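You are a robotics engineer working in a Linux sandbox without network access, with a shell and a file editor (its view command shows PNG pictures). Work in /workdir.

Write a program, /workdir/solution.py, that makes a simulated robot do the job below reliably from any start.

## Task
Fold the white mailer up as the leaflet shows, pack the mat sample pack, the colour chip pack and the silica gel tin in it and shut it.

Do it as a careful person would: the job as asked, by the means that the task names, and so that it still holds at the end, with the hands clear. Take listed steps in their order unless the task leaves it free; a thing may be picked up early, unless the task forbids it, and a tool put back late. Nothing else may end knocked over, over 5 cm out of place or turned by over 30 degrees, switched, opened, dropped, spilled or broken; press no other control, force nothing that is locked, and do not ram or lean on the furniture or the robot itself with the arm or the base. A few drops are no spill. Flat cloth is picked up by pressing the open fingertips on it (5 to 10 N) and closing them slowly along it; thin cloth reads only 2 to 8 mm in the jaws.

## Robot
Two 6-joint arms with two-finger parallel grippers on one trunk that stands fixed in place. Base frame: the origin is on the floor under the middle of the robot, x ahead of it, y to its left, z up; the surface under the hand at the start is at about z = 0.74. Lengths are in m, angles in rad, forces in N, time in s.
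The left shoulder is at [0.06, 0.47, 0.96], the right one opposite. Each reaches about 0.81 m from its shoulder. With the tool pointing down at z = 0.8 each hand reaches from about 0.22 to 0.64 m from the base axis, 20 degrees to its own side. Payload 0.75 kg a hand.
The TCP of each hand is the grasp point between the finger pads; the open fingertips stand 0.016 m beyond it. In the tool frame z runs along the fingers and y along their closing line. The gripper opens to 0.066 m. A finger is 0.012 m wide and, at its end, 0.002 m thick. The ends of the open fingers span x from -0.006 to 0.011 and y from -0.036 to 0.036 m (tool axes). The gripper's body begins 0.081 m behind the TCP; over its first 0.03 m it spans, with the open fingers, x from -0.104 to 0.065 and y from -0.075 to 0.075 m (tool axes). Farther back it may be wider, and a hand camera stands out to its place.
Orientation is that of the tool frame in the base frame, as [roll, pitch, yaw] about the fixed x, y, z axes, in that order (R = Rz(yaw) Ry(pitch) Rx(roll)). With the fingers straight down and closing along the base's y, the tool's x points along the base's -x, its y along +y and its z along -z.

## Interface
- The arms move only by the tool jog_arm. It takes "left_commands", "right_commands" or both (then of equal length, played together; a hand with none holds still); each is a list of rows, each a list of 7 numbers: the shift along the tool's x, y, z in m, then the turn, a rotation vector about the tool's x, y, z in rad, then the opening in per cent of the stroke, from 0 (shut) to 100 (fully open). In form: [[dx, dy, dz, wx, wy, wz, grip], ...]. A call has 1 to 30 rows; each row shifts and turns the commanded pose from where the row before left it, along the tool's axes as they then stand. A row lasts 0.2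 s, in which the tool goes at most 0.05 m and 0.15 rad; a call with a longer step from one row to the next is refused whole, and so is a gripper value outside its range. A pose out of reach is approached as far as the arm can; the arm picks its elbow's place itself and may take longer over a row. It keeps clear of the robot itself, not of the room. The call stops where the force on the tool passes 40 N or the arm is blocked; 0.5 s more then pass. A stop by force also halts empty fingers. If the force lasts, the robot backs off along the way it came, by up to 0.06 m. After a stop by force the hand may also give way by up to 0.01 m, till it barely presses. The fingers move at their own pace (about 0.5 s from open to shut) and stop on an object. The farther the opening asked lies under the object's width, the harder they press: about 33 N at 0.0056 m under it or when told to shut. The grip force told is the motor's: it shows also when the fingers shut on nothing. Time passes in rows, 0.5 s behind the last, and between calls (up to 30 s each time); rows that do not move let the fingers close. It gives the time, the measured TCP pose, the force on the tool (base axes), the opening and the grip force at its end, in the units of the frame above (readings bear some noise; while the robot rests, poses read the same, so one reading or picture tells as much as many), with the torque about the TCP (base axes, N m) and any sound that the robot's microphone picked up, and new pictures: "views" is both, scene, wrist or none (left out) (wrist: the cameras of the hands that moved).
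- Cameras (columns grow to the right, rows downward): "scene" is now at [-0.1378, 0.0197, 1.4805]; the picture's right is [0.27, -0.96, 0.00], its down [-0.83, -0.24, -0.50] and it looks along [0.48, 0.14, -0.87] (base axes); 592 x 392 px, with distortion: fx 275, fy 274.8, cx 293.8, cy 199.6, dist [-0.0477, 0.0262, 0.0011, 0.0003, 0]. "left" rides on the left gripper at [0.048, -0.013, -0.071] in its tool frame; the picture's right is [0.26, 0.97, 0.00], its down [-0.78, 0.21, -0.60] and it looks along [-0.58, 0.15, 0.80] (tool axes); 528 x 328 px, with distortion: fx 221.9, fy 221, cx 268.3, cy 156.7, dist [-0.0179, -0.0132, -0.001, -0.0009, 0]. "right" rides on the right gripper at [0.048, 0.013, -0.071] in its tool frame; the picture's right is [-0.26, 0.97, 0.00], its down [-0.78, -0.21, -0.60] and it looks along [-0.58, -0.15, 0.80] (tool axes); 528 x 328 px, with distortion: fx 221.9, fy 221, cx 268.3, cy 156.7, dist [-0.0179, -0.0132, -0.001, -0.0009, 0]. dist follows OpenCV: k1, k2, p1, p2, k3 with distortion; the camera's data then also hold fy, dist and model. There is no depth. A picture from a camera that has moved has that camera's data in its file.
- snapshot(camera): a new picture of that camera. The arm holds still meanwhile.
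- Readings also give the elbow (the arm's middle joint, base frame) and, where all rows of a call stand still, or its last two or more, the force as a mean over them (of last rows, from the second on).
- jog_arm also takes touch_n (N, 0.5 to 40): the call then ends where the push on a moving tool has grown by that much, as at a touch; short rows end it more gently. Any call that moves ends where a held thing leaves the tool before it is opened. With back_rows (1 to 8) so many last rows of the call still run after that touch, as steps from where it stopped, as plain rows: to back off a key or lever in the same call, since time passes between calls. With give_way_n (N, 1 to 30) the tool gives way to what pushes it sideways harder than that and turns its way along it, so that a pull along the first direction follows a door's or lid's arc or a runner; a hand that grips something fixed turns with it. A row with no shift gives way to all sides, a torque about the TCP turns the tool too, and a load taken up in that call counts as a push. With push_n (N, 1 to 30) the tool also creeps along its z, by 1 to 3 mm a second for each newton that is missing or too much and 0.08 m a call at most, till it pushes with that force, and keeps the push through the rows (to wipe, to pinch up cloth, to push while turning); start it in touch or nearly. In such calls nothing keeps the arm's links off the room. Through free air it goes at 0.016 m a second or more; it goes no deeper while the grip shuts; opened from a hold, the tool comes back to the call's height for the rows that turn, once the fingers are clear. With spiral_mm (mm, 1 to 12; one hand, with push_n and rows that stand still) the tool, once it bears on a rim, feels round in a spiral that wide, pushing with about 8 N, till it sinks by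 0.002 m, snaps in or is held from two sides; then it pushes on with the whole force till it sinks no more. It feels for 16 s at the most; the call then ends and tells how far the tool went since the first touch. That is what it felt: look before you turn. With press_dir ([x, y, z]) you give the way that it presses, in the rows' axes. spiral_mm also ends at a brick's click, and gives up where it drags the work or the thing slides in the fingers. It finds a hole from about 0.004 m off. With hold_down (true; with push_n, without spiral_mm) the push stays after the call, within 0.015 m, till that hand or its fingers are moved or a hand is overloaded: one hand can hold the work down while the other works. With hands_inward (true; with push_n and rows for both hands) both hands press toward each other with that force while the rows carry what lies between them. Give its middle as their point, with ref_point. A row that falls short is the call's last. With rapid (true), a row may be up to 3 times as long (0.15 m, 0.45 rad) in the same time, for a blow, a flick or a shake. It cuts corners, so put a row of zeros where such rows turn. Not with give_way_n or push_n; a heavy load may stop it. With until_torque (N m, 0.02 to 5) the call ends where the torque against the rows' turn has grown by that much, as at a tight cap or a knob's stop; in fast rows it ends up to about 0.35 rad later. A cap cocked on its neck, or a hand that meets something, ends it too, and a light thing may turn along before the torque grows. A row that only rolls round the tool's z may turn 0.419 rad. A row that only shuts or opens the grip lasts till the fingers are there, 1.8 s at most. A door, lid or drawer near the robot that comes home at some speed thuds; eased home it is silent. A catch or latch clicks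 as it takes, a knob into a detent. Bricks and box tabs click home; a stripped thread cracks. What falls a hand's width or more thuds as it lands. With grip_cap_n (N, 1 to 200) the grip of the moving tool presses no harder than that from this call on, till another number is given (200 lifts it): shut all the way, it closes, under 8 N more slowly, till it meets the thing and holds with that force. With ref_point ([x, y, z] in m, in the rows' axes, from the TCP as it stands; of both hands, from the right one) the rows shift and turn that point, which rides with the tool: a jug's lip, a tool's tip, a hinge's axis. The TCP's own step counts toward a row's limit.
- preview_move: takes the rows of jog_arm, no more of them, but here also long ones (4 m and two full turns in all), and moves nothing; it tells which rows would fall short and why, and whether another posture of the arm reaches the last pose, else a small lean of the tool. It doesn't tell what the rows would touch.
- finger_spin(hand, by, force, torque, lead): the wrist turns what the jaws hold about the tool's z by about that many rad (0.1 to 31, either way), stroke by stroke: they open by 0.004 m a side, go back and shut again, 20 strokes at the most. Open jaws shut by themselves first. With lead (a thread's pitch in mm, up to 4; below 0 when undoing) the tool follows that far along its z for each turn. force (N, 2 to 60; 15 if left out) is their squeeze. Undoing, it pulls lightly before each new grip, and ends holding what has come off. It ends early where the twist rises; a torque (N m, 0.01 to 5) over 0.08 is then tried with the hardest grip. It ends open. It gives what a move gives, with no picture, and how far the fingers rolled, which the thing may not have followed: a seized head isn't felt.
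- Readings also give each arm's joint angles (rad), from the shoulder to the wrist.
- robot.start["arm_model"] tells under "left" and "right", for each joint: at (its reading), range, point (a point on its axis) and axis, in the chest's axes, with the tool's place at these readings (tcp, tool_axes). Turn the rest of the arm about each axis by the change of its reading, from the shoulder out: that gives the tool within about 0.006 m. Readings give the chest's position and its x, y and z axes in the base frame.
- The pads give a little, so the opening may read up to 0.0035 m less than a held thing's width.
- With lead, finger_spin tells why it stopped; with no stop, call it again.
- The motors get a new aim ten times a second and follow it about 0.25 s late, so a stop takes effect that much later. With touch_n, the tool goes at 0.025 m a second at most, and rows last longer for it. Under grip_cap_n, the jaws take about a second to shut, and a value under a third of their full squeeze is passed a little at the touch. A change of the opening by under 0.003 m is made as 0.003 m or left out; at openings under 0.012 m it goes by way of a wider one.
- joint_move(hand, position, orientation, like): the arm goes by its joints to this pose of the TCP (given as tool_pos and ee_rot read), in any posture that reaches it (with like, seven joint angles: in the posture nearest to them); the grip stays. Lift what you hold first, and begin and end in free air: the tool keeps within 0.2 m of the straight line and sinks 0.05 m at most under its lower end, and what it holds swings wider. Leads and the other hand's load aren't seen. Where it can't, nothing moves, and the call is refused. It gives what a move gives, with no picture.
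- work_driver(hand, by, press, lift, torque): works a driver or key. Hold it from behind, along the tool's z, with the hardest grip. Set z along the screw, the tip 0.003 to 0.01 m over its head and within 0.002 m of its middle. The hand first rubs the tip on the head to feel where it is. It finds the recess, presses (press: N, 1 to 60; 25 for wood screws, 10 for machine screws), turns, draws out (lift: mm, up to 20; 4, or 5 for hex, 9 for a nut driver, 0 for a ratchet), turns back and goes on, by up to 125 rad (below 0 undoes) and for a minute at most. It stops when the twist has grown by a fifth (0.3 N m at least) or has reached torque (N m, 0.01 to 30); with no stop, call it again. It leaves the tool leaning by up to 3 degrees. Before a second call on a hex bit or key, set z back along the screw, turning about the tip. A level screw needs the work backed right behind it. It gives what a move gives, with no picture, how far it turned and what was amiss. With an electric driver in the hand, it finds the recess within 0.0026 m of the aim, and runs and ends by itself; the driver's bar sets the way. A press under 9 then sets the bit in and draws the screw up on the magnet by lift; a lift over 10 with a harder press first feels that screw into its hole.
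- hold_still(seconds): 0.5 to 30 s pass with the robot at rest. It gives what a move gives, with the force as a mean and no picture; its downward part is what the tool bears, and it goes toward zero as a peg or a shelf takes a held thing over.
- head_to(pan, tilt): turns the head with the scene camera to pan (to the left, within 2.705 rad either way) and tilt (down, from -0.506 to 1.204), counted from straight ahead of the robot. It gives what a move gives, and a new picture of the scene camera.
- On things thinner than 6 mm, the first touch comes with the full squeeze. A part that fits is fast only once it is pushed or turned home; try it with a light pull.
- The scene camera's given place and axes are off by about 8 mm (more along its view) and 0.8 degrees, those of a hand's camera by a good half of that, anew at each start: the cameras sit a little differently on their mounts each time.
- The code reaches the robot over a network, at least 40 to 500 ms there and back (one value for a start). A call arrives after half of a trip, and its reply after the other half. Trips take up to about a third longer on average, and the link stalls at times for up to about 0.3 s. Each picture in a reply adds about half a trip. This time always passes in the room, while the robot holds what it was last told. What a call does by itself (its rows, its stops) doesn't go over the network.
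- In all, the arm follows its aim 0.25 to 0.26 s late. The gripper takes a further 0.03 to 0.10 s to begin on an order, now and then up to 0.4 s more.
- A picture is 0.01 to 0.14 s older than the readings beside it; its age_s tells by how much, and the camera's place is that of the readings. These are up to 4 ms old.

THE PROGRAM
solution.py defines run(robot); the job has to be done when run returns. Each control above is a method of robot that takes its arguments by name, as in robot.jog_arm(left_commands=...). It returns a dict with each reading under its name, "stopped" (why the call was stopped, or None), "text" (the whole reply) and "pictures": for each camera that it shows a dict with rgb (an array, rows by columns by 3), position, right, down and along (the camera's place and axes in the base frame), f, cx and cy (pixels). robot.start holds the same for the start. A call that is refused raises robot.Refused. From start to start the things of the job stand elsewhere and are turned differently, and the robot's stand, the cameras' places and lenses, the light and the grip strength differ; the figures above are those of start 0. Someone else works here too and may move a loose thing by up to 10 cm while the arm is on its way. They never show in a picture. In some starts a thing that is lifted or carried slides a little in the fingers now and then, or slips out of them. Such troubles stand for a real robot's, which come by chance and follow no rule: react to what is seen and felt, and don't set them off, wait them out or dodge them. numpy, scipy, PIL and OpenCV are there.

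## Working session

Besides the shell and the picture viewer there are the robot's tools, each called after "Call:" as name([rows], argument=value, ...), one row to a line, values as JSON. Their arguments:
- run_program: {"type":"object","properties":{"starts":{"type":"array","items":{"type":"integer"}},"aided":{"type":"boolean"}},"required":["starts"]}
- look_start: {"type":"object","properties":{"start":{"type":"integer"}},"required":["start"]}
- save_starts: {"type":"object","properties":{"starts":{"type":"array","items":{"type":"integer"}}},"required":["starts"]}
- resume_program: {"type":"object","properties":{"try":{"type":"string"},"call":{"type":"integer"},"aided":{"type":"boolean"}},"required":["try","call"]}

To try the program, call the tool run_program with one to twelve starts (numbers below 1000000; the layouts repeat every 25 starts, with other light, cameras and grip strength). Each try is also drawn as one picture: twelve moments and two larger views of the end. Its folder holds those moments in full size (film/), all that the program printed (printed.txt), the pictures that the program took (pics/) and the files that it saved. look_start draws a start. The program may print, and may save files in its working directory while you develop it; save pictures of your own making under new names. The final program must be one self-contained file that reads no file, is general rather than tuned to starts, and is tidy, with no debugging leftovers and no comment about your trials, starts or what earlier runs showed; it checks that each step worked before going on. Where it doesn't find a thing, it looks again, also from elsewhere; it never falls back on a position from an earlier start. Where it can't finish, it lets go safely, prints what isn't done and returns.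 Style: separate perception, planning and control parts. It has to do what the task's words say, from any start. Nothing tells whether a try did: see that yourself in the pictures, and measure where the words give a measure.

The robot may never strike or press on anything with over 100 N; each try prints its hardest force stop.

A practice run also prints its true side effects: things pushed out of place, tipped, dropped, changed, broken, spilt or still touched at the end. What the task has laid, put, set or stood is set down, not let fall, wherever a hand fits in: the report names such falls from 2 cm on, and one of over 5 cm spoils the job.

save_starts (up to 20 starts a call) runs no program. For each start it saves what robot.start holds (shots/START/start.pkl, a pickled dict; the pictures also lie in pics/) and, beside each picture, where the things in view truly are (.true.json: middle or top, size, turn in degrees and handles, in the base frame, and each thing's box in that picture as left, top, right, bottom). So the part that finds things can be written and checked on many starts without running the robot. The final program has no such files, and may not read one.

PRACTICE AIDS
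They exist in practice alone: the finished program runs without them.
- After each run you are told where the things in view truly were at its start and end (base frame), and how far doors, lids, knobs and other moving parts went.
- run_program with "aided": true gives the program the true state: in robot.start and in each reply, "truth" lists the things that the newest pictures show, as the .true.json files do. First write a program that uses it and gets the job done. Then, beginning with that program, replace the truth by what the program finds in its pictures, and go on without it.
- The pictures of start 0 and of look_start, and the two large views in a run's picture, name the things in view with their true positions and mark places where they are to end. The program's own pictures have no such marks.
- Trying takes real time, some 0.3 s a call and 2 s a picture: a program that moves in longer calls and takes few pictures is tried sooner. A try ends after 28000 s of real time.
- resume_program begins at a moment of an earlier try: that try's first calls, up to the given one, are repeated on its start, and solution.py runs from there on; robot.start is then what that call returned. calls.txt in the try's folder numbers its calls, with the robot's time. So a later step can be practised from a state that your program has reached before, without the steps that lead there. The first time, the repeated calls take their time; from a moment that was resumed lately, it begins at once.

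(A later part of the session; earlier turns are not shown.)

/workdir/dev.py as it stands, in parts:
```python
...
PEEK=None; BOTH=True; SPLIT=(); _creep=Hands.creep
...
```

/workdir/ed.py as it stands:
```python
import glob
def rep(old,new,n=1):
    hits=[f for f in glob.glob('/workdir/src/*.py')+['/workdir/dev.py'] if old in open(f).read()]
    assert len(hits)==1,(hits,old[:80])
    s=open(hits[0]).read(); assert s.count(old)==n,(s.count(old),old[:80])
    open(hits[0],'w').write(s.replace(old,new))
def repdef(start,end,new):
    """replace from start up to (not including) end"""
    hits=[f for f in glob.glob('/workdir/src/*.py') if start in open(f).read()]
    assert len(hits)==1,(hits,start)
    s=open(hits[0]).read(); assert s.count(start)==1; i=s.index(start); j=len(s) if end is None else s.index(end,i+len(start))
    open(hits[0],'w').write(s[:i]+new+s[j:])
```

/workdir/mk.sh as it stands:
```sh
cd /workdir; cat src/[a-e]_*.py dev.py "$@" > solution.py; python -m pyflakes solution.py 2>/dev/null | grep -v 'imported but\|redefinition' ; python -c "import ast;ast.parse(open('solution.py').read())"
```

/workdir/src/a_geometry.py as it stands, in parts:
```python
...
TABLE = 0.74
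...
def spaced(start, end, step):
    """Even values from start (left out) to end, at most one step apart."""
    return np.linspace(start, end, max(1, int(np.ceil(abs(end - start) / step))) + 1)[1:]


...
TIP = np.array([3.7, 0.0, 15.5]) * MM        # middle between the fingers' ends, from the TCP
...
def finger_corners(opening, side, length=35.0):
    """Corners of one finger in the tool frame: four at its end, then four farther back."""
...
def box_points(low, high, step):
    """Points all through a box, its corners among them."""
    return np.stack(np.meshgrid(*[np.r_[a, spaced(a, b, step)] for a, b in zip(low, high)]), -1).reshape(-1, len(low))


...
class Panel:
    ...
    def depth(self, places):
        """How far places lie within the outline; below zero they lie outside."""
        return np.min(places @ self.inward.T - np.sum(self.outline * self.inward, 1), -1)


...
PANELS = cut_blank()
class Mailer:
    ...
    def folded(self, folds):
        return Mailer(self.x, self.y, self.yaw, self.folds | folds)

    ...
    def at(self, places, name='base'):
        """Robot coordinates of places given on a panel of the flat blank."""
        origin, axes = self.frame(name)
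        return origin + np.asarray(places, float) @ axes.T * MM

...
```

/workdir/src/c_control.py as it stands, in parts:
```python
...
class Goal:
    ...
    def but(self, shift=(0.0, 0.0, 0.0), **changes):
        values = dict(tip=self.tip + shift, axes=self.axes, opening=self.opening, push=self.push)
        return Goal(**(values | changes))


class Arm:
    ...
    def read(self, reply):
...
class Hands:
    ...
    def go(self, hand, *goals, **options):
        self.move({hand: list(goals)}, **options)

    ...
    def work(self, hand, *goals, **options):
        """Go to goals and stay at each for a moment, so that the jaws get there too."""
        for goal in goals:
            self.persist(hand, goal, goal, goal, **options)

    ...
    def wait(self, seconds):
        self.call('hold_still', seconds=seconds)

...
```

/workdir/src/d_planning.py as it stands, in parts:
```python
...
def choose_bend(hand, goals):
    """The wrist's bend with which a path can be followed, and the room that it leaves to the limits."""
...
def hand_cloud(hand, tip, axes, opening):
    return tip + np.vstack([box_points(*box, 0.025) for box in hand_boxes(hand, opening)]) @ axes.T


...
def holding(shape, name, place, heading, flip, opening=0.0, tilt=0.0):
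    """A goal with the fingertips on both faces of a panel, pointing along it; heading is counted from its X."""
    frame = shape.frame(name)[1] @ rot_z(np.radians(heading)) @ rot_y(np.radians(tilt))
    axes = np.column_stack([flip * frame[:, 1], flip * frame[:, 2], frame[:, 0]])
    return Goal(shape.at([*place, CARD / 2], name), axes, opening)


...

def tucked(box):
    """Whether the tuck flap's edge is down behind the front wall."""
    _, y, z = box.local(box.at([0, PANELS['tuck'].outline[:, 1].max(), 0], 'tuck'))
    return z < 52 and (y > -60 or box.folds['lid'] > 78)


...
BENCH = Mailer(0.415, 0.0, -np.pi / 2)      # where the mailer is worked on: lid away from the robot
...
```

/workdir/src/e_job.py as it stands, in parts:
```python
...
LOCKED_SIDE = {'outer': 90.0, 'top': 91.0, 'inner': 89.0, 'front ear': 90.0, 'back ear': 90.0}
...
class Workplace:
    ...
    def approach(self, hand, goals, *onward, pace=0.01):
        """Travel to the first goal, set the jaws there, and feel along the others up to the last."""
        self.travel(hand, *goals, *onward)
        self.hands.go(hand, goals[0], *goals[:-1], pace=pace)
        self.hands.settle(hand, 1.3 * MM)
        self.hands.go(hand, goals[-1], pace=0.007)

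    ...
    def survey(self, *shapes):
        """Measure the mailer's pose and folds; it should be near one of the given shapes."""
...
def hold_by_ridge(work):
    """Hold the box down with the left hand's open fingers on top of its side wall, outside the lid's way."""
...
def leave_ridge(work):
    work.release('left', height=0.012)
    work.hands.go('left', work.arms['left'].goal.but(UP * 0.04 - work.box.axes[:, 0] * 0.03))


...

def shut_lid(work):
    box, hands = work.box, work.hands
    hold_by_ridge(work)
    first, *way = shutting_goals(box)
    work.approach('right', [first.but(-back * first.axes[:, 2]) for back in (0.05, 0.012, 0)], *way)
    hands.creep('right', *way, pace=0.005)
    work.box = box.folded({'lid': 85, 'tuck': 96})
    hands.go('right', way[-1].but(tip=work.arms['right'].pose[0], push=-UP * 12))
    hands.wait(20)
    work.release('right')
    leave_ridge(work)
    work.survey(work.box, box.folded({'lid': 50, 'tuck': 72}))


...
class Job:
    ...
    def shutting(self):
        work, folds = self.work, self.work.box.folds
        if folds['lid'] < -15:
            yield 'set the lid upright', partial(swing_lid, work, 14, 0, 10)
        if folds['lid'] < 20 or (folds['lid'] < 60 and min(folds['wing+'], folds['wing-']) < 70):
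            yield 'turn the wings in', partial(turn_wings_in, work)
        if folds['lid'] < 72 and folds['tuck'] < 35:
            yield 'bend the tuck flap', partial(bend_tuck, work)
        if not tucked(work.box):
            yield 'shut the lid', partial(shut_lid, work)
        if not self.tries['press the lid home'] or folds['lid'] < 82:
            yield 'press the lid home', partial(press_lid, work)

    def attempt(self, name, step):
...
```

```bash
cd /workdir && sed -n 175,303p src/a_geometry.py; cat runs/131_start115/log.txt | cut -c1-200 | head -70
```

```text
        self.parent = parent
        self.outward = np.array([*outward, 0.0])
        self.pivot = self.outward * crease + UP * CARD / 2
        self.axis = np.cross(self.outward, UP)
        outline = np.array(outline, float)
        area = np.sum(outline[:, 0] * np.roll(outline[:, 1], -1) - outline[:, 1] * np.roll(outline[:, 0], -1))
        self.outline = outline if area > 0 else outline[::-1]
        sides = unit(np.roll(self.outline, -1, 0) - self.outline)
        self.inward = np.c_[-sides[:, 1], sides[:, 0]]
        grid = box_points(outline.min(0), outline.max(0), 14)
        grid = np.vstack([outline, grid[self.depth(grid) > -2]])
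        self.points = np.c_[grid, np.full(len(grid), CARD / 2)]

    def depth(self, places):
        """How far places lie within the outline; below zero they lie outside."""
        return np.min(places @ self.inward.T - np.sum(self.outline * self.inward, 1), -1)


def cut_blank():
    """The panels by name, parents first. A name ends in + or - for the side of X."""
    def both_sides(half):
        return half + [(-x, y) for x, y in reversed(half)]

    def band(x0, x1, y0, y1):
        return [(x0, -y0), (x1, -y1), (x1, y1), (x0, y0)]

    panels = {
        'base': Panel(None, 0, (0, 1), both_sides([(98, -52.5), (98, 52.5)])),
        'front': Panel('base', 52.5, (0, -1), both_sides([(94.5, -52.5), (94.5, -112.7)])),
        'back': Panel('base', 52.5, (0, 1), both_sides([(94.5, 52.5), (94.5, 113.5)])),
        'lid': Panel('back', 113.5, (0, 1), both_sides([(87.3, 113.5), (87.3, 214.8)])),
        'tuck': Panel('lid', 214.8, (0, 1), both_sides([(82.4, 214.8), (82.4, 246), (79.5, 257),
                                                        (71.4, 265), (60.4, 268)])),
    }
    ear = [(94.7, 54.5), (140, 55.5), (142.7, 58), (142.7, 95.7), (117.5, 110), (94.7, 111.3)]
    wing = [(87.3, 115.5), (100, 118.5), (112, 127.5), (125, 141), (138.5, 158.5), (138, 189.5), (87.3, 207.3)]
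    for mark, s in (('+', 1), ('-', -1)):
        for name, parent, crease, outline in (
                ('front ear', 'front', 94.7, [(x, -y) for x, y in ear]),
                ('back ear', 'back', 94.7, ear),
                ('wing', 'lid', 87.3, wing),
                ('outer', 'base', 98.2, band(98.2, 159.4, 53.8, 53.8)),
                ('top', 'outer' + mark, 159.4, band(159.4, 166.2, 49.7, 49.5)),
                ('inner', 'top' + mark, 166.2, band(166.2, 224.7, 49.5, 47))):
            panels[name + mark] = Panel(parent, crease, (s, 0), [(s * x, y) for x, y in outline])
    return panels


PANELS = cut_blank()


class Mailer:
    """Where the mailer stands and how far each crease is folded."""

    def __init__(self, x, y, yaw, folds=None):
        self.x, self.y, self.yaw = x, y, yaw
        self.folds = {name: 0.0 for name in PANELS if name != 'base'} | (folds or {})
        self.origin, self.axes = np.array([x, y, TABLE]), rot_z(yaw)
        self._frames = {'base': (self.origin, self.axes)}

    def folded(self, folds):
        return Mailer(self.x, self.y, self.yaw, self.folds | folds)

    def placed(self, x, y, yaw):
        return Mailer(x, y, yaw, self.folds)

    def frame(self, name):
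        """Origin and axes of the flat blank's frame as this panel carries it."""
        if name not in self._frames:
            panel = PANELS[name]
            origin, axes = self.frame(panel.parent)
            swing = turn(panel.axis * np.radians(self.folds[name]))
            self._frames[name] = origin + axes @ (panel.pivot - swing @ panel.pivot) * MM, axes @ swing
        return self._frames[name]

    def frames(self):
        """The origins and axes of all panels."""
        return tuple(map(np.array, zip(*map(self.frame, PANELS))))

    def at(self, places, name='base'):
        """Robot coordinates of places given on a panel of the flat blank."""
        origin, axes = self.frame(name)
        return origin + np.asarray(places, float) @ axes.T * MM

    def local(self, points, name='base'):
        origin, axes = self.frame(name)
        return (np.asarray(points) - origin) @ axes / MM

    def face(self, name, height=CARD):
        outline = PANELS[name].outline
        return self.at(np.c_[outline, np.full(len(outline), height)], name)

    def cloud(self):
        return np.vstack([self.at(panel.points, name) for name, panel in PANELS.items()])

    def away_from(self, other):
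        """How far it stands from another's place, and by how many degrees it is turned against it."""
        return np.linalg.norm(self.origin - other.origin), abs(np.degrees(wrap(self.yaw - other.yaw)))

    def tool(self, azimuth, elevation, roll=0.0):
        """Tool axes with the azimuth counted from the mailer's X."""
        return self.axes @ pointing(azimuth, elevation, roll)


# ------------------------------------------------------------------------ the things to pack

MAT, CHIPS, TIN = 'mat sample pack', 'colour chip pack', 'silica gel tin'
PACK_SIZES = {MAT: (130, 55, 16), CHIPS: (100, 50, 16), TIN: (65, 40, 16)}


class Pack:
    """A box-shaped thing that lies flat, its underside at the height floor, its length along yaw."""

    def __init__(self, name, x, y, yaw, floor=TABLE):
        self.name, self.x, self.y, self.yaw, self.floor = name, x, y, yaw, floor
        self.size = np.array(PACK_SIZES[name]) * MM
        self.origin, self.axes = np.array([x, y, floor]), rot_z(yaw)

    def placed(self, x, y, yaw):
        return Pack(self.name, x, y, yaw, self.floor)

    def cloud(self, step=1.0):
        half = self.size * [0.5, 0.5, 0]
        return self.origin + box_points(-half, self.size - half, step) @ self.axes.T

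    def gap(self, points):
        """How far the nearest of some points is from it, seen from above."""
        beyond = np.abs((points - self.origin) @ self.axes[:, :2]) - self.size[:2] / 2
        return np.linalg.norm(np.maximum(beyond, 0), axis=1).min()
    - 1166 [ 10 -43  97] r e[0 0 0] F[4 -3 0] o58.9 g0.0 l e[0 0 0] F[-1 1 20] o65.5 g0.1 [429,0,-85,t0] F=91 lid=63 tuck=62
    - 1167 [ 10 -41 100] r e[1 0 0] F[4 -3 0] o58.9 g0.0 l e[0 0 0] F[-2 1 18] o65.5 g0.0 [429,0,-85,t0] F=91 lid=63 tuck=62
    - 1168 [ 10 -39 103] r e[1 1 0] F[4 -3 -1] o55.9 g0.0 l e[0 0 0] F[-2 2 19] o65.5 g0.1 [429,0,-85,t0] F=91 lid=63 tuck=62
    - 1169 [ 10 -37 105] r e[1 1 -1] F[3 -4 0] o55.9 g0.1 l e[0 0 0] F[-1 2 20] o65.5 g0.0 [429,0,-85,t0] F=91 lid=63 tuck=62
    - 1170 [ 10 -35 108] r e[3 2 -1] F[4 -4 1] o55.9 g0.0 l e[0 0 0] F[-1 2 20] o65.5 g0.0 [429,0,-85,t0] F=91 lid=63 tuck=62
    - 1171 [ 10 -33 110] r e[2 2 -1] F[3 -4 1] o55.9 g0.2 l e[0 0 0] F[-1 3 20] o65.5 g0.0 [429,0,-85,t0] F=91 lid=63 tuck=62
    - 1172 [ 10 -31 112] r e[3 3 -1] F[4 -3 -1] o52.9 g0.1 l e[0 0 0] F[-1 2 19] o65.5 g0.0 [429,0,-85,t0] F=91 lid=63 tuck=62
    - 1173 [ 10 -28 115] r e[4 4 -1] F[4 -3 0] o52.9 g0.0 l e[0 0 0] F[-1 2 20] o65.5 g0.0 [429,0,-85,t0] F=91 lid=63 tuck=62
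    - 1174 [ 10 -28 113] r e[4 5 -2] F[-3 3 0] o50.3 g0.7 l e[0 0 0] F[-2 2 18] o65.5 g0.0 [428,0,-85,t0] F=91 lid=63 tuck=64
    - 1175 [ 10 -28 111] r e[4 4 -2] F[-3 1 1] o50.4 g0.7 l e[0 0 0] F[-2 2 18] o65.5 g0.1 [428,0,-85,t0] F=91 lid=64 tuck=69
    - 1176 [ 10 -28 110] r e[4 2 -2] F[-1 0 1] o47.9 g1.4 l e[0 0 0] F[-1 2 19] o65.5 g0.0 [429,0,-85,t0] F=91 lid=66 tuck=72
    - 1177 [ 10 -27 108] r e[4 2 -3] F[-1 0 2] o45.6 g2.0 l e[0 0 0] F[-1 2 18] o65.5 g0.1 [429,0,-85,t0] F=91 lid=69 tuck=75
    - 1178 [ 10 -27 107] r e[4 1 -2] F[-1 -2 2] o43.3 g2.1 l e[0 0 0] F[-1 3 19] o65.5 g0.0 [429,0,-84,t0] F=91 lid=70 tuck=78
    - 1179 [ 10 -27 105] r e[4 0 -2] F[0 -3 3] o41.4 g2.3 l e[0 0 0] F[-2 2 18] o65.7 g0.1 [429,0,-84,t0] F=91 lid=72 tuck=82
    - 1180 [ 10 -26 104] r e[5 3 -2] F[0 -1 1] o39.1 g1.7 l e[-1 0 -1] F[-2 1 17] o66.0 g0.4 [433,-1,-82,t0] F=91 lid=73 tuck=82
   MOVED 1181 mat sa [429.   0. 751.  95.   0.] -> [437.  -2. 751. 100.   0.]
    - 1181 [ 10 -26 102] r e[7 4 -2] F[0 -3 1] o36.7 g1.8 l e[-1 0 -1] F[-2 2 18] o66.0 g0.5 [436,-1,-81,t0] F=91 lid=75 tuck=82
   MOVED 1182 white  [429.   0. 741. -85.   0.] -> [440.  -2. 741. -78.   0.]
    - 1182 [ 10 -26  99] r e[6 6 0] F[0 0 1] o34.0 g0.4 l e[-1 0 -1] F[-1 2 18] o66.0 g0.4 [440,-2,-78,t0] F=91 lid=76 tuck=82
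    - 1183 [ 10 -26  97] r e[7 7 0] F[4 -5 5] o34.0 g0.9 l e[-1 0 -1] F[-1 2 17] o66.0 g0.0 [442,-3,-77,t0] F=91 lid=77 tuck=81
    - 1184 [ 10 -28  92] r e[7 7 0] F[3 -5 6] o34.0 g0.8 l e[-1 0 -1] F[-2 2 17] o66.0 g0.7 [443,-2,-77,t0] F=91 lid=80 tuck=77
    - 1185 [ 10 -30  88] r e[7 7 1] F[4 -4 6] o33.9 g0.5 l e[-1 0 -1] F[-2 1 18] o66.0 g0.0 [443,-2,-77,t0] F=91 lid=82 tuck=72
    - 1186 [ 10 -32  83] r e[8 8 2] F[6 -6 8] o33.6 g0.1 l e[-1 0 -1] F[-1 2 18] o66.0 g0.2 [443,-2,-77,t0] F=91 lid=84 tuck=66
    - 1187 [ 10 -38  81] r e[4 1 -7] F[1 0 -1] o38.9 g0.8 l e[-1 0 -1] F[-2 1 18] o66.0 g0.6 [443,-2,-77,t0] F=91 lid=76 tuck=67
    - 1188 [ 10 -43  80] r e[3 -1 -3] F[3 -1 2] o46.2 g1.4 l e[-1 0 -1] F[-3 0 18] o66.0 g0.0 [443,-2,-77,t0] F=91 lid=75 tuck=67
    - 1189 [ 10 -45  74] r e[1 1 0] F[1 0 4] o46.0 g0.6 l e[-1 0 -1] F[-3 1 18] o66.0 g0.5 [443,-2,-77,t0] F=91 lid=77 tuck=67
    - 1190 [ 10 -47  67] r e[1 1 0] F[0 2 4] o49.3 g0.7 l e[-1 0 -2] F[-2 1 19] o66.0 g0.6 [443,-2,-77,t0] F=91 lid=80 tuck=67
    - 1191 [ 10 -48  61] r e[1 2 0] F[-1 2 4] o49.3 g1.0 l e[-1 0 -2] F[-4 0 19] o66.0 g0.5 [443,-2,-77,t0] F=91 lid=83 tuck=67
    - 1192 [ 10 -49  55] r e[0 2 2] F[1 -1 7] o52.9 g0.8 l e[-1 0 -2] F[-2 3 18] o66.0 g0.6 [443,-2,-77,t0] F=91 lid=85 tuck=61
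1154 shut lid 57s:  [443,-3,-77,t0] B=91 F=91 lid=64 tuck=60 w+=88 w-=88 | d(-2,1,0)  483/755 pk20,12
stop before shut the lid 1206
calls 1206 time 58 cpu 6
```

```bash
cd /workdir && cat runs/130_start115/log.txt | cut -c1-170 | head -40; grep -h "bend tuck\|shut lid" runs/11[378]_*/log.txt runs/124_*/log.txt | sed 's/B=.*lid=/lid=/; s/w+.*|//' | cut -c1-100 | paste - - | awk '{$1="";print}' | cut -c1-170 | head -50
```

```text
    - 1057 [ 10 -18 137] r e[1 1 3] F[-7 7 0] o60.0 g0.1 l e[0 0 0] F[-3 0 20] o65.8 g0.0 [424,2,-87,t0] F=90 lid=34 tuck=59
    - 1058 [ 10 -19 135] r e[1 2 3] F[-6 6 1] o60.1 g0.5 l e[0 0 0] F[-3 1 19] o65.8 g0.2 [424,2,-87,t0] F=90 lid=35 tuck=62
    - 1059 [ 10 -20 133] r e[1 0 3] F[-6 6 1] o57.1 g0.2 l e[0 0 0] F[-4 0 20] o65.8 g0.2 [424,2,-87,t0] F=90 lid=36 tuck=64
    - 1060 [ 10 -21 131] r e[1 0 2] F[-6 5 0] o57.1 g0.1 l e[0 0 0] F[-2 1 19] o65.8 g0.1 [424,2,-87,t0] F=90 lid=37 tuck=67
    - 1061 [ 10 -21 129] r e[1 0 3] F[-6 4 1] o57.1 g0.6 l e[0 0 0] F[-3 1 19] o65.8 g0.1 [424,2,-87,t0] F=90 lid=38 tuck=68
    - 1062 [ 10 -22 127] r e[1 1 3] F[-5 4 2] o54.4 g0.8 l e[0 0 0] F[-3 1 20] o65.8 g0.1 [424,2,-87,t0] F=90 lid=38 tuck=73
    - 1063 [ 10 -22 125] r e[1 1 3] F[-5 3 1] o54.4 g0.1 l e[0 0 0] F[-2 0 19] o65.8 g0.1 [424,2,-87,t0] F=90 lid=39 tuck=77
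    - 1064 [ 10 -22 123] r e[1 2 3] F[-4 3 1] o51.7 g0.8 l e[0 0 0] F[-3 1 20] o65.8 g0.0 [424,2,-87,t0] F=90 lid=39 tuck=81
    - 1065 [ 10 -23 120] r e[2 2 3] F[-4 2 2] o51.7 g0.3 l e[0 0 0] F[-3 1 20] o65.8 g0.0 [424,2,-87,t0] F=90 lid=40 tuck=84
    - 1066 [ 10 -24 117] r e[1 2 3] F[-4 2 2] o49.2 g0.8 l e[0 0 0] F[-3 1 19] o65.8 g0.0 [424,2,-87,t0] F=90 lid=42 tuck=89
    - 1067 [ 10 -25 114] r e[2 2 3] F[-4 1 2] o46.5 g0.8 l e[0 0 0] F[-3 1 19] o65.8 g0.2 [424,2,-87,t0] F=90 lid=42 tuck=93
    - 1068 [ 10 -25 112] r e[2 1 3] F[-3 1 2] o46.5 g0.7 l e[0 0 0] F[-3 1 19] o65.8 g0.0 [424,2,-87,t0] F=90 lid=44 tuck=95
    - 1069 [ 10 -26 109] r e[2 3 4] F[-4 1 2] o43.8 g0.1 l e[0 0 0] F[-2 1 19] o65.8 g0.1 [424,2,-87,t0] F=90 lid=45 tuck=100
    - 1070 [ 10 -26 107] r e[2 5 5] F[-3 0 2] o41.4 g1.4 l e[0 0 0] F[-2 1 20] o65.8 g0.1 [424,2,-87,t0] F=90 lid=45 tuck=105
    - 1071 [ 10 -26 104] r e[2 6 6] F[-3 0 3] o38.9 g1.5 l e[0 0 0] F[0 3 18] o65.8 g0.5 [424,2,-87,t0] F=90 lid=45 tuck=111
    - 1072 [ 10 -26 102] r e[2 6 6] F[-5 0 1] o36.7 g1.7 l e[0 0 0] F[-1 3 19] o65.8 g0.4 [424,2,-87,t0] F=90 lid=47 tuck=114
    - 1073 [ 10 -26  99] r e[3 6 6] F[-3 -1 4] o34.9 g0.8 l e[0 0 -1] F[-1 3 19] o65.8 g0.3 [424,2,-87,t0] F=90 lid=49 tuck=119
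    - 1074 [ 10 -26  97] r e[3 6 7] F[1 -3 4] o31.5 g1.3 l e[0 0 -1] F[-1 1 19] o65.8 g0.4 [424,2,-87,t0] F=90 lid=50 tuck=124
    - 1075 [ 10 -28  92] r e[3 8 8] F[-1 0 4] o31.6 g2.2 l e[0 0 -1] F[-1 2 19] o65.8 g0.3 [424,2,-87,t0] F=90 lid=52 tuck=125
    - 1076 [ 10 -30  88] r e[3 7 7] F[2 -3 4] o31.9 g2.6 l e[0 0 -1] F[-1 2 18] o65.8 g0.0 [424,2,-87,t0] F=90 lid=55 tuck=125
    - 1077 [ 10 -32  83] r e[3 7 8] F[1 -3 5] o32.1 g2.6 l e[0 0 -1] F[-1 2 18] o65.8 g0.5 [424,2,-87,t0] F=90 lid=58 tuck=124
    - 1078 [ 10 -38  81] r e[3 5 3] F[-2 1 0] o37.4 g2.6 l e[0 0 -1] F[-3 2 19] o65.8 g0.3 [424,2,-87,t0] F=90 lid=65 tuck=105
    - 1079 [ 10 -43  80] r e[3 4 2] F[1 1 3] o46.5 g2.5 l e[0 0 -1] F[-2 1 19] o65.8 g0.1 [424,2,-87,t0] F=90 lid=67 tuck=105
    - 1080 [ 10 -45  74] r e[2 4 3] F[1 2 5] o45.7 g0.8 l e[0 0 -1] F[-3 2 19] o65.8 g0.6 [424,2,-87,t0] F=90 lid=72 tuck=103
    - 1081 [ 10 -47  67] r e[2 3 3] F[0 0 4] o49.3 g1.7 l e[0 0 -1] F[-1 1 18] o65.8 g0.6 [424,2,-87,t0] F=90 lid=75 tuck=102
    - 1082 [ 10 -48  61] r e[2 4 3] F[0 2 4] o49.5 g0.6 l e[0 0 -1] F[-2 1 19] o66.0 g0.3 [424,2,-87,t0] F=90 lid=80 tuck=98
    - 1083 [ 10 -49  55] r e[1 3 2] F[0 1 4] o52.9 g0.6 l e[0 -1 -1] F[-2 2 18] o66.0 g0.4 [424,2,-87,t0] F=90 lid=84 tuck=95
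1042 shut lid 66s:  [424,1,-87,t0] B=91 F=89 lid=86 tuck=93 w+=89 w-=89 | d(0,1,0) lid:91 546/989 pk21,9
stop before press the lid home 1097
calls 1097 time 66 cpu 7
 bend tuck flap 39s: [424,3,-89,t0] lid=38 tuck=54 d(-1,-1,-0) i-:93 645/978 1058 shut lid 63s: [423,2,-89,t0] lid=87 tuck=93 d(5,-2,-0) i-:93 616/948
 bend tuck flap 43s: [419,-1,-92,t0] lid=40 tuck=53 d(0,-2,-0) i+:93 574/831 1119 shut lid 61s: [419,-3,-92,t0] lid=77 tuck=100 d(4,-1,0) i+:93 590/855
 bend tuck flap 44s: [430,-8,-89,t0] lid=40 tuck=52 d(-7,2,0) i+:93 569/847 1103 shut lid 58s: [430,-9,-89,t0] lid=91 tuck=89 d(-4,3,1) i+:93 w-:94 640/1013
 bend tuck flap 45s: [417,5,-88,t0] lid=38 tuck=53 d(3,-7,-1) 561/937 1007 shut lid 67s: [420,2,-87,t0] lid=79 tuck=99 d(4,-6,-0) 599/935
 bend tuck flap 43s: [422,12,-89,t0] lid=39 tuck=53 d(-5,0,-0) 621/899 1200 shut lid 64s: [422,11,-89,t0] lid=80 tuck=98 d(-1,0,-0) 562/851
 bend tuck flap 43s: [423,9,-87,t0] lid=40 tuck=54 d(3,0,-1) i+:93 593/929 1224 shut lid 66s: [424,7,-87,t0] lid=84 tuck=95 d(6,0,-0) i+:93 644/970
 bend tuck flap 40s: [417,-6,-88,t0] lid=39 tuck=52 d(-5,1,0) i+:93 589/920 1136 shut lid 58s: [418,-7,-88,t0] lid=78 tuck=99 d(-3,1,1) i+:93 604/918
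 bend tuck flap 44s: [430,-13,-88,t0] lid=39 tuck=53 d(-6,3,0) i+:93 i-:93 566/977 1236 shut lid 67s: [430,-14,-87,t0] lid=85 tuck=94 d(-2,2,0) i+:93 i-:93 603/998
 bend tuck flap 52s: [417,-4,-85,t0] lid=39 tuck=54 d(4,-1,-0) 558/842 992 shut lid 67s: [417,-5,-85,t0] lid=88 tuck=92 d(6,-1,0) 646/1005
 bend tuck flap 44s: [418,2,-88,t0] lid=40 tuck=53 d(-0,-3,-0) i+:93 614/913 1096 shut lid 62s: [417,1,-88,t0] lid=78 tuck=99 d(4,-3,-0) i+:93 654/922
 bend tuck flap 42s: [399,5,-91,t0] lid=39 tuck=53 d(6,-1,-0) i+:93 611/885 1025 shut lid 58s: [399,3,-91,t0] lid=90 tuck=89 d(9,-1,-1) i+:93 647/1004
 bend tuck flap 51s: [418,-3,-91,t0] lid=40 tuck=53 d(0,1,-1) i+:93 586/876 1012 shut lid 68s: [417,-4,-91,t0] lid=86 tuck=94 d(5,1,-1) i+:93 598/921
 bend tuck flap 48s: [428,-8,-87,t0] lid=38 tuck=53 d(-4,-4,-0) i-:89 520/894 1070 shut lid 73s: [429,-9,-86,t0] lid=51 tuck=72 d(-3,-5,-1) i-:89 495/739
 shut lid 65s: [429,-11,-86,t0] lid=88 tuck=91 d(-2,-4,-1) w-:94 i-:89 656/964 1052 bend tuck flap 47s: [418,9,-87,t0] lid=40 tuck=52 d(-1,-2,-0) w+:93 t-:91 i-:89 507/84
 shut lid 62s: [419,8,-86,t0] lid=79 tuck=99 d(3,-2,-1) t-:91 i-:89 541/898 1011 bend tuck flap 45s: [430,3,-91,t0] lid=38 tuck=53 d(-1,-8,-0) i-:89 565/822
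 shut lid 69s: [430,2,-90,t0] lid=77 tuck=100 d(1,-7,-1) i-:89 563/870 996 bend tuck flap 46s: [419,-10,-90,t0] lid=40 tuck=53 d(-3,-3,-0) 629/887
 shut lid 71s: [418,-11,-90,t0] lid=88 tuck=92 d(2,-3,-0) 579/971 1036 bend tuck flap 45s: [428,-3,-88,t0] lid=39 tuck=53 d(-5,-2,-0) 585/919
 shut lid 39s: [433,-4,-87,t0] lid=39 tuck=71 d(-10,-1,-1) tuck:53 1115 shut lid 64s: [431,-6,-87,t0] lid=90 tuck=90 d(-3,-2,-0) w-:95 641/990
 bend tuck flap 44s: [423,-2,-88,t0] lid=39 tuck=53 d(1,-1,-0) 619/950 1117 shut lid 63s: [424,-3,-87,t0] lid=77 tuck=100 d(5,-1,-1) 643/944
 bend tuck flap 47s: [405,-7,-91,t0] lid=38 tuck=53 d(1,3,-0) t+:91 i+:89 t-:91 i-:89 579/868 1111 shut lid 59s: [405,-8,-91,t0] lid=91 tuck=88 d(3,3,-0) lid:85 t+:91 i+:
 bend tuck flap 46s: [417,-10,-93,t0] lid=39 tuck=52 d(-3,1,-0) i-:89 591/871 1034 shut lid 69s: [417,-11,-93,t0] lid=76 tuck=101 d(1,1,0) i-:89 620/934
 bend tuck flap 45s: [420,-9,-90,t0] lid=39 tuck=54 d(-8,2,-1) 594/849 1123 shut lid 73s: [420,-11,-90,t0] lid=78 tuck=99 d(-5,3,-1) 640/934
 bend tuck flap 42s: [439,0,-86,t0] lid=41 tuck=53 d(-9,-7,-1) t+:91 i+:89 i-:89 519/877 1189 shut lid 65s: [440,-1,-86,t0] lid=75 tuck=101 d(-6,-7,-0) t+:91 i+:89 i-:89 
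 bend tuck flap 42s: [417,-2,-88,t0] lid=39 tuck=54 d(-2,5,1) i-:89 538/863 1003 shut lid 59s: [417,-3,-88,t0] lid=91 tuck=88 d(0,6,2) i-:89 621/976
 bend tuck flap 44s: [410,-2,-92,t0] lid=39 tuck=51 d(-5,-0,-0) i-:89 539/825 1007 shut lid 65s: [411,-3,-92,t0] lid=79 tuck=98 d(-2,0,-0) i-:89 513/836
 bend tuck flap 43s: [427,-4,-89,t0] lid=38 tuck=52 d(-5,4,0) 523/870 1142 shut lid 59s: [428,-6,-88,t0] lid=87 tuck=92 d(-3,5,0) w-:95 535/939
 bend tuck flap 41s: [411,-2,-88,t0] lid=37 tuck=52 d(3,-3,-0) 657/1000 1027 shut lid 58s: [411,-3,-88,t0] lid=86 tuck=94 d(6,-2,0) 601/928
 bend tuck flap 44s: [425,-10,-86,t0] lid=39 tuck=55 d(-1,-1,-0) 566/885 1132 shut lid 59s: [424,-11,-86,t0] lid=89 tuck=91 d(2,-1,0) 676/985
 bend tuck flap 40s: [412,0,-88,t0] lid=40 tuck=52 d(6,-2,-1) 598/890 1011 shut lid 63s: [412,-1,-88,t0] lid=87 tuck=92 d(10,-2,-0) 592/931
 bend tuck flap 40s: [412,-1,-91,t0] lid=39 tuck=52 d(-4,-4,0) 571/852 1072 shut lid 64s: [411,-2,-90,t0] lid=79 tuck=99 d(-0,-4,-1) 615/930
 bend tuck flap 45s: [417,-5,-91,t0] lid=39 tuck=54 d(1,-1,-1) 587/843 1077 shut lid 71s: [417,-6,-91,t0] lid=90 tuck=89 d(3,-1,-1) 636/998
 bend tuck flap 45s: [419,-17,-94,t0] lid=38 tuck=54 d(-6,2,0) i+:89 615/893 1153 shut lid 59s: [419,-18,-94,t0] lid=88 tuck=92 d(-4,2,0) i+:89 613/954
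 bend tuck flap 43s: [417,-2,-89,t0] lid=39 tuck=54 d(0,-5,-0) 611/906 1016 shut lid 57s: [416,-2,-89,t0] lid=86 tuck=93 d(6,-5,-0) tuck:82 647/968
 bend tuck flap 48s: [422,3,-88,t0] lid=38 tuck=54 d(-4,-0,-1) 612/894 1045 shut lid 67s: [421,3,-88,t0] lid=77 tuck=100 d(0,-0,-0) 638/924
 bend tuck flap 44s: [413,-3,-90,t0] lid=40 tuck=53 d(2,-3,-0) 600/882 1101 shut lid 65s: [413,-4,-90,t0] lid=75 tuck=101 d(5,-2,0) 583/913
 bend tuck flap 42s: [425,-5,-89,t0] lid=38 tuck=54 d(-4,-3,-0) 584/860 pk22,5 1201 shut lid 56s: [425,-6,-89,t0] lid=87 tuck=92 d(-1,-2,0) 580/922 pk21,9
 bend tuck flap 41s: [422,-1,-87,t0] lid=39 tuck=53 d(-0,-3,-0) i-:89 596/911 pk21,7 1057 shut lid 71s: [422,-2,-86,t0] lid=77 tuck=100 d(4,-3,-0) i-:89 640/918 pk21,8
 bend tuck flap 43s: [427,10,-89,t0] lid=40 tuck=53 d(-3,-7,-1) i+:89 639/899 pk17,5 1089 shut lid 68s: [428,8,-90,t0] lid=88 tuck=92 d(0,-6,-1) i+:89 591/947 pk20,9
 bend tuck flap 40s: [420,-8,-90,t0] lid=38 tuck=53 d(3,-2,-0) 574/890 pk21,6 1132 shut lid 60s: [421,-10,-89,t0] lid=85 tuck=95 d(6,-1,-1) 588/925 pk26,7
 bend tuck flap 46s: [424,3,-87,t0] lid=35 tuck=53 d(-1,1,-0) 492/899 pk22,6 1042 shut lid 68s: [425,2,-86,t0] lid=53 tuck=73 d(-3,2,-0) 434/700 pk23,9
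 shut lid 67s: [429,0,-85,t0] lid=64 tuck=61 d(-1,2,0) 470/753 pk22,19 1154 shut lid 67s: [442,-2,-78,t0] lid=64 tuck=59 d(-1,1,-1) 492/751 pk22,18
 shut lid 58s: [460,-3,-70,t0] lid=68 tuck=59 d(-2,2,-0) 464/737 pk22,14 1260 shut lid 8s: [461,-4,-70,t0] lid=67 tuck=59 d(-3,3,-0) pk22,3
 shut lid 9s: [461,-4,-70,t0] lid=66 tuck=59 d(-2,2,-0) pk22,3 1103 bend tuck flap 45s: [420,-12,-89,t0] lid=38 tuck=53 d(-7,2,0) 636/950 pk21,6
 shut lid 62s: [421,-14,-88,t0] lid=49 tuck=68 d(-4,3,-0) w+:93 603/817 pk22,8 1188 shut lid 58s: [421,-15,-88,t0] lid=89 tuck=90 d(-4,2,0) 608/1001 pk21,7
 bend tuck flap 42s: [428,-17,-87,t0] lid=41 tuck=53 d(-7,6,-0) 523/877 pk20,5 1228 shut lid 60s: [428,-18,-87,t0] lid=86 tuck=94 d(-3,6,1) 663/1037 pk21,8
 bend tuck flap 43s: [420,-2,-87,t0] lid=40 tuck=52 d(1,-6,-1) t+:91 i+:89 i-:89 551/847 pk21, 1089 shut lid 59s: [425,-5,-85,t0] lid=53 tuck=67 d(1,-6,-0) t+:91 i+:89 i-
 shut lid 62s: [425,-7,-84,t0] lid=89 tuck=91 d(3,-5,-1) t+:91 i+:89 i-:89 648/992 pk22,7 1017 bend tuck flap 49s: [426,-7,-89,t0] lid=40 tuck=52 d(-3,-0,0) 585/884 pk21,
 shut lid 66s: [427,-7,-87,t0] lid=78 tuck=99 d(1,-0,-1) 602/925 pk21,7 1137 bend tuck flap 44s: [423,-9,-90,t0] lid=39 tuck=53 d(-8,1,-1) i-:89 605/908 pk23,6
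 shut lid 57s: [426,-10,-88,t0] lid=78 tuck=99 d(-5,2,-1) i-:89 576/850 pk21,7 1142 bend tuck flap 39s: [431,-1,-90,t0] lid=40 tuck=54 d(-9,-7,-1) 585/839 pk22,6
 shut lid 61s: [431,-3,-90,t0] lid=84 tuck=95 d(-5,-6,-1) lid:89 w+:84 587/896 pk21,8
```

```bash
cd /workdir && cat lib.py | head -30; cat > t15.py <<'E'
from lib import *
from scipy.spatial import cKDTree
box=BENCH.folded({k+m:v for m in '+-' for k,v in LOCKED_SIDE.items()}|{'front':90,'back':90.5,'wing+':88,'wing-':88})
def dense(b,name):
    p=PANELS[name]; g=box_points(p.outline.min(0),p.outline.max(0),1.5); g=g[p.depth(g)>-.1]
    return np.vstack([b.at(np.c_[g,np.full(len(g),h)],name) for h in (0,3)])
def fing(g,side):
    c=finger_corners(g.opening,side); pts=[]
    for t in np.linspace(0,1,24):
        r=c[:4]*(1-t)+c[4:]*t
        for u in np.linspace(0,1,12):
            for v in (0,.5,1): pts.append((r[0]*(1-v)+r[1]*v)*(1-u)+(r[2]*(1-v)+r[3]*v)*u)
    return g.tip+(np.array(pts)-TIP)@g.axes.T
for L,T in ((53,73),(58,70),(64,61),(68,59),(66,68),(72,62)):
    b=box.folded({'lid':L,'tuck':T}); W=cKDTree(dense(b,'wing+')); S=cKDTree(np.vstack([dense(b,n) for n in ('top+','outer+','front')]))
    out=[]
    for place,head,tilt,op in (((68,245),192,0,.022),((70,250),192,0,.022),((70,250),192,10,.022),((70,250),192,-10,.022),((70,252),205,0,.022),((70,252),205,10,.022),((70,252),205,-10,.022)):
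        g=holding(b,'tuck',place,head,-1,op,tilt); P=np.vstack([fing(g,s) for s in (1,-1)])
        out.append(f"w{W.query(P)[0].min()*1000:.0f} s{S.query(P)[0].min()*1000:.0f} z{(hand_cloud('right',g.tip,g.axes,op)[:,2].min()-TABLE)*1000:.0f} r{choose_bend('right',[g.but(-.05*g.axes[:,2]),g,holding(box.folded({'lid':30,'tuck':75}),'tuck',place,head,-1,op,tilt)])[1]:.2f}")
    print(L,T,' | '.join(out))
E
python t15.py
```

```text
import pickle,time,json,glob,sys
for _f in sorted(glob.glob('/workdir/src/[a-e]_*.py')): exec(compile(open(_f).read(),_f,'exec'))
np.set_printoptions(precision=1,suppress=True,linewidth=200)
def save(n,im): cv2.imwrite('/workdir/v/'+n+'.png',im[...,::-1])
def seat_of(r,h):
    P=np.array(r[h+'_tool_pos']);S=Rotation.from_euler('xyz',r[h+'_ee_rot']).as_matrix();c,R=given_pose(r['pictures'][h])
    return inverse(h,P,S),(S.T@(c-P),S.T@R)
def draw(view,m,nudge=None,sc=2):
    im=cv2.resize(view.rgb,None,fx=sc,fy=sc,interpolation=cv2.INTER_CUBIC); o=Outline(view,m,nudge); off,fo=seek_edges(view,o,2.5)
    for u,f,l,su in zip((o.pixels+.5)*sc-.5,fo&(np.abs(off)<1.2),o.line,o.sure): cv2.circle(im,(int(round(u[0])),int(round(u[1]))),1,((0,255,255) if l else (0,255,0)) if f else ((255,0,255) if l else (255,0,0)) if su else (0,0,255),-1)
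    return im
TN={'front wall':'front','back wall':'back','lid':'lid','tuck flap':'tuck'}
for _w,_m in (('left','-'),('right','+')):
    for _a,_b in (('outer wall','outer'),('wall top','top'),('inner wall','inner'),('front ear','front ear'),('back ear','back ear'),('lid wing','wing')): TN[f'{_w} {_a}']=_b+_m
def true_folds(T): return {TN[t['name'][13:]]:t['now'] for t in T or [] if t['name'][13:] in TN and 'now' in t}
def true_pose(T): return next(((*t['centre'][:2],np.radians(t['yaw'])) for t in T or [] if t['name']=='white mailer'),None)
exec(open('/workdir/hand.py').read())
def load_view(f):
    d=pickle.load(open(f,'rb')); v=View(d['picture'],d['place'],d['axes'],d['doubt']); b=d['box']; return v,Mailer(*b),d
def unflat(o):
    if isinstance(o,Counter): return o
    if isinstance(o,dict): return {k:unflat(v) for k,v in o.items()}
    if type(o) is tuple and len(o)==5 and isinstance(o[0],str) and o[0]=='VIEW': return View(*o[1:])
    if type(o) is tuple and len(o)==3 and isinstance(o[0],str) and o[0]=='OBJ':
        x=object.__new__(globals()[o[1]]); x.__dict__.update(unflat(o[2])); return x
    if type(o) in (list,tuple): return type(o)(unflat(v) for v in o)
    return o
def load(f): return unflat(pickle.load(open(f,'rb')))
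def load_work(run,n):
    s=load(f'/workdir/runs/{run}/mark{n}.pkl'); W=object.__new__(Workplace); W.__dict__.update(s['work']); c=Calibration(); c.__dict__.update(s['cal']); W.cal=c
53 73 w5 s9 z17 r0.33 | w8 s8 z14 r0.32 | w3 s3 z-1 r0.18 | w12 s15 z30 r0.44 | w12 s7 z-1 r0.19 | w7 s2 z-30 r0.07 | w16 s14 z13 r0.13
58 70 w6 s3 z9 r0.29 | w9 s4 z6 r0.28 | w5 s0 z-10 r0.15 | w13 s11 z22 r0.41 | w14 s4 z-11 r0.15 | w9 s0 z-40 r0.03 | w18 s11 z4 r0.13
64 61 w11 s2 z1 r0.27 | w15 s3 z-2 r0.26 | w10 s0 z-17 r0.13 | w18 s9 z14 r0.39 | w20 s4 z-17 r0.13 | w15 s1 z-45 r0.02 | w24 s10 z-2 r0.10
68 59 w12 s1 z-6 r0.24 | w16 s1 z-9 r0.23 | w11 s0 z-25 r0.11 | w20 s5 z6 r0.36 | w21 s3 z-25 r0.10 | w17 s0 z-54 r-1.00 | w25 s7 z-11 r0.10
66 68 w7 s0 z-4 r0.23 | w11 s0 z-7 r0.22 | w6 s0 z-26 r0.10 | w15 s2 z7 r0.33 | w15 s0 z-34 r0.07 | w11 s0 z-60 r-1.00 | w19 s2 z-13 r0.13
72 62 w10 s0 z-14 r0.19 | w14 s0 z-17 r0.18 | w9 s0 z-36 r0.07 | w18 s0 z-3 r0.30 | w19 s1 z-44 r0.03 | w15 s0 z-70 r-1.00 | w23 s5 z-23 r0.13
```

```bash
cd /workdir && python - <<'E'
s=open('t15.py').read()
s=s.replace("for place,head,tilt,op in (((68,245),192,0,.022),((70,250),192,0,.022),((70,250),192,10,.022),((70,250),192,-10,.022),((70,252),205,0,.022),((70,252),205,10,.022),((70,252),205,-10,.022)):",
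"for place,head,tilt,op in (((68,245),192,-12,.028),((68,247),185,-12,.028),((68,247),180,-12,.028),((68,247),185,-18,.028),((68,247),180,0,.028),((68,247),175,-8,.028)):")
open('t15.py','w').write(s)
E
python t15.py
```

```text
53 73 w7 s14 z35 r0.43 | w7 s16 z42 r0.50 | w5 s17 z47 r0.53 | w9 s19 z50 r0.52 | w1 s10 z30 r0.39 | w3 s17 z47 r0.50
58 70 w9 s9 z27 r0.41 | w8 s9 z34 r0.48 | w7 s10 z39 r0.50 | w10 s13 z42 r0.49 | w2 s3 z23 r0.37 | w4 s9 z39 r0.48
64 61 w13 s7 z19 r0.40 | w12 s7 z25 r0.46 | w11 s7 z31 r0.48 | w15 s11 z34 r0.49 | w6 s1 z14 r0.35 | w7 s5 z30 r0.46
68 59 w14 s2 z12 r0.39 | w13 s2 z18 r0.43 | w12 s2 z24 r0.46 | w16 s6 z27 r0.46 | w7 s0 z7 r0.32 | w8 s1 z23 r0.44
66 68 w10 s1 z13 r0.36 | w9 s1 z20 r0.41 | w7 s1 z27 r0.45 | w11 s3 z28 r0.43 | w3 s0 z12 r0.32 | w4 s0 z28 r0.44
72 62 w13 s0 z3 r0.33 | w12 s0 z10 r0.38 | w10 s0 z17 r0.42 | w14 s0 z18 r0.41 | w5 s0 z2 r0.29 | w7 s0 z18 r0.41
```

```bash
cd /workdir && python - <<'E'
from ed import *
rep('''def tucked(box):''','''def astride_tuck(box, lid, tuck, opening=0.012):
    """A loose grip on the lowered tuck flap, so steep that the hand clears the table and the side wall."""
    return holding(box.folded({'lid': lid, 'tuck': tuck}), 'tuck', (68, 247), 185, -1, opening, -18)


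def tucked(box):''')
rep('''def shut_lid(work):''','''def lift_lid(work):
    """Open the lid again so far that the tuck flap can be curled in over the front wall."""
    box, hands = work.box, work.hands
    lid, tuck = box.folds['lid'], box.folds['tuck']
    hold_by_ridge(work)
    way = [astride_tuck(box, lid + (29 - lid) * share, tuck + (60 - tuck) * share) for share in spaced(0, 1, 1 / 12)]
    grip = astride_tuck(box, lid, tuck, 0.028)
    work.approach('right', [grip.but(-back * grip.axes[:, 2]) for back in (0.05, 0.025, 0)], *way)
    hands.go('right', *way, pace=0.01)
    hands.wait(15)
    work.box, loose = box.folded({'lid': 41, 'tuck': 60}), astride_tuck(box, 40, 60, 0.028)
    hands.go('right', loose, loose, loose.but(-0.05 * loose.axes[:, 2]), pace=0.008)
    leave_ridge(work)
    work.survey(work.box, box)


def shut_lid(work):''')
rep('''        if not tucked(work.box):
            yield 'shut the lid', partial(shut_lid, work)
''','''        if not tucked(work.box):
            if folds['lid'] > (46 if self.tries['lift the lid again'] < self.tries['shut the lid'] else 56):
                yield 'lift the lid again', partial(lift_lid, work)
            yield 'shut the lid', partial(shut_lid, work)
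''')
E
cat > exp.py <<'E'
STEPS=4; RESUME=[('124_start115',1100),('124_start115',1154),('124_start116',1188)]
TRACE=('lift',); PEEK='scene'; ONLY=('lid','tuck','front','wing'); BOTH=False
E
sh mk.sh exp.py
```

```text
(no output)
```

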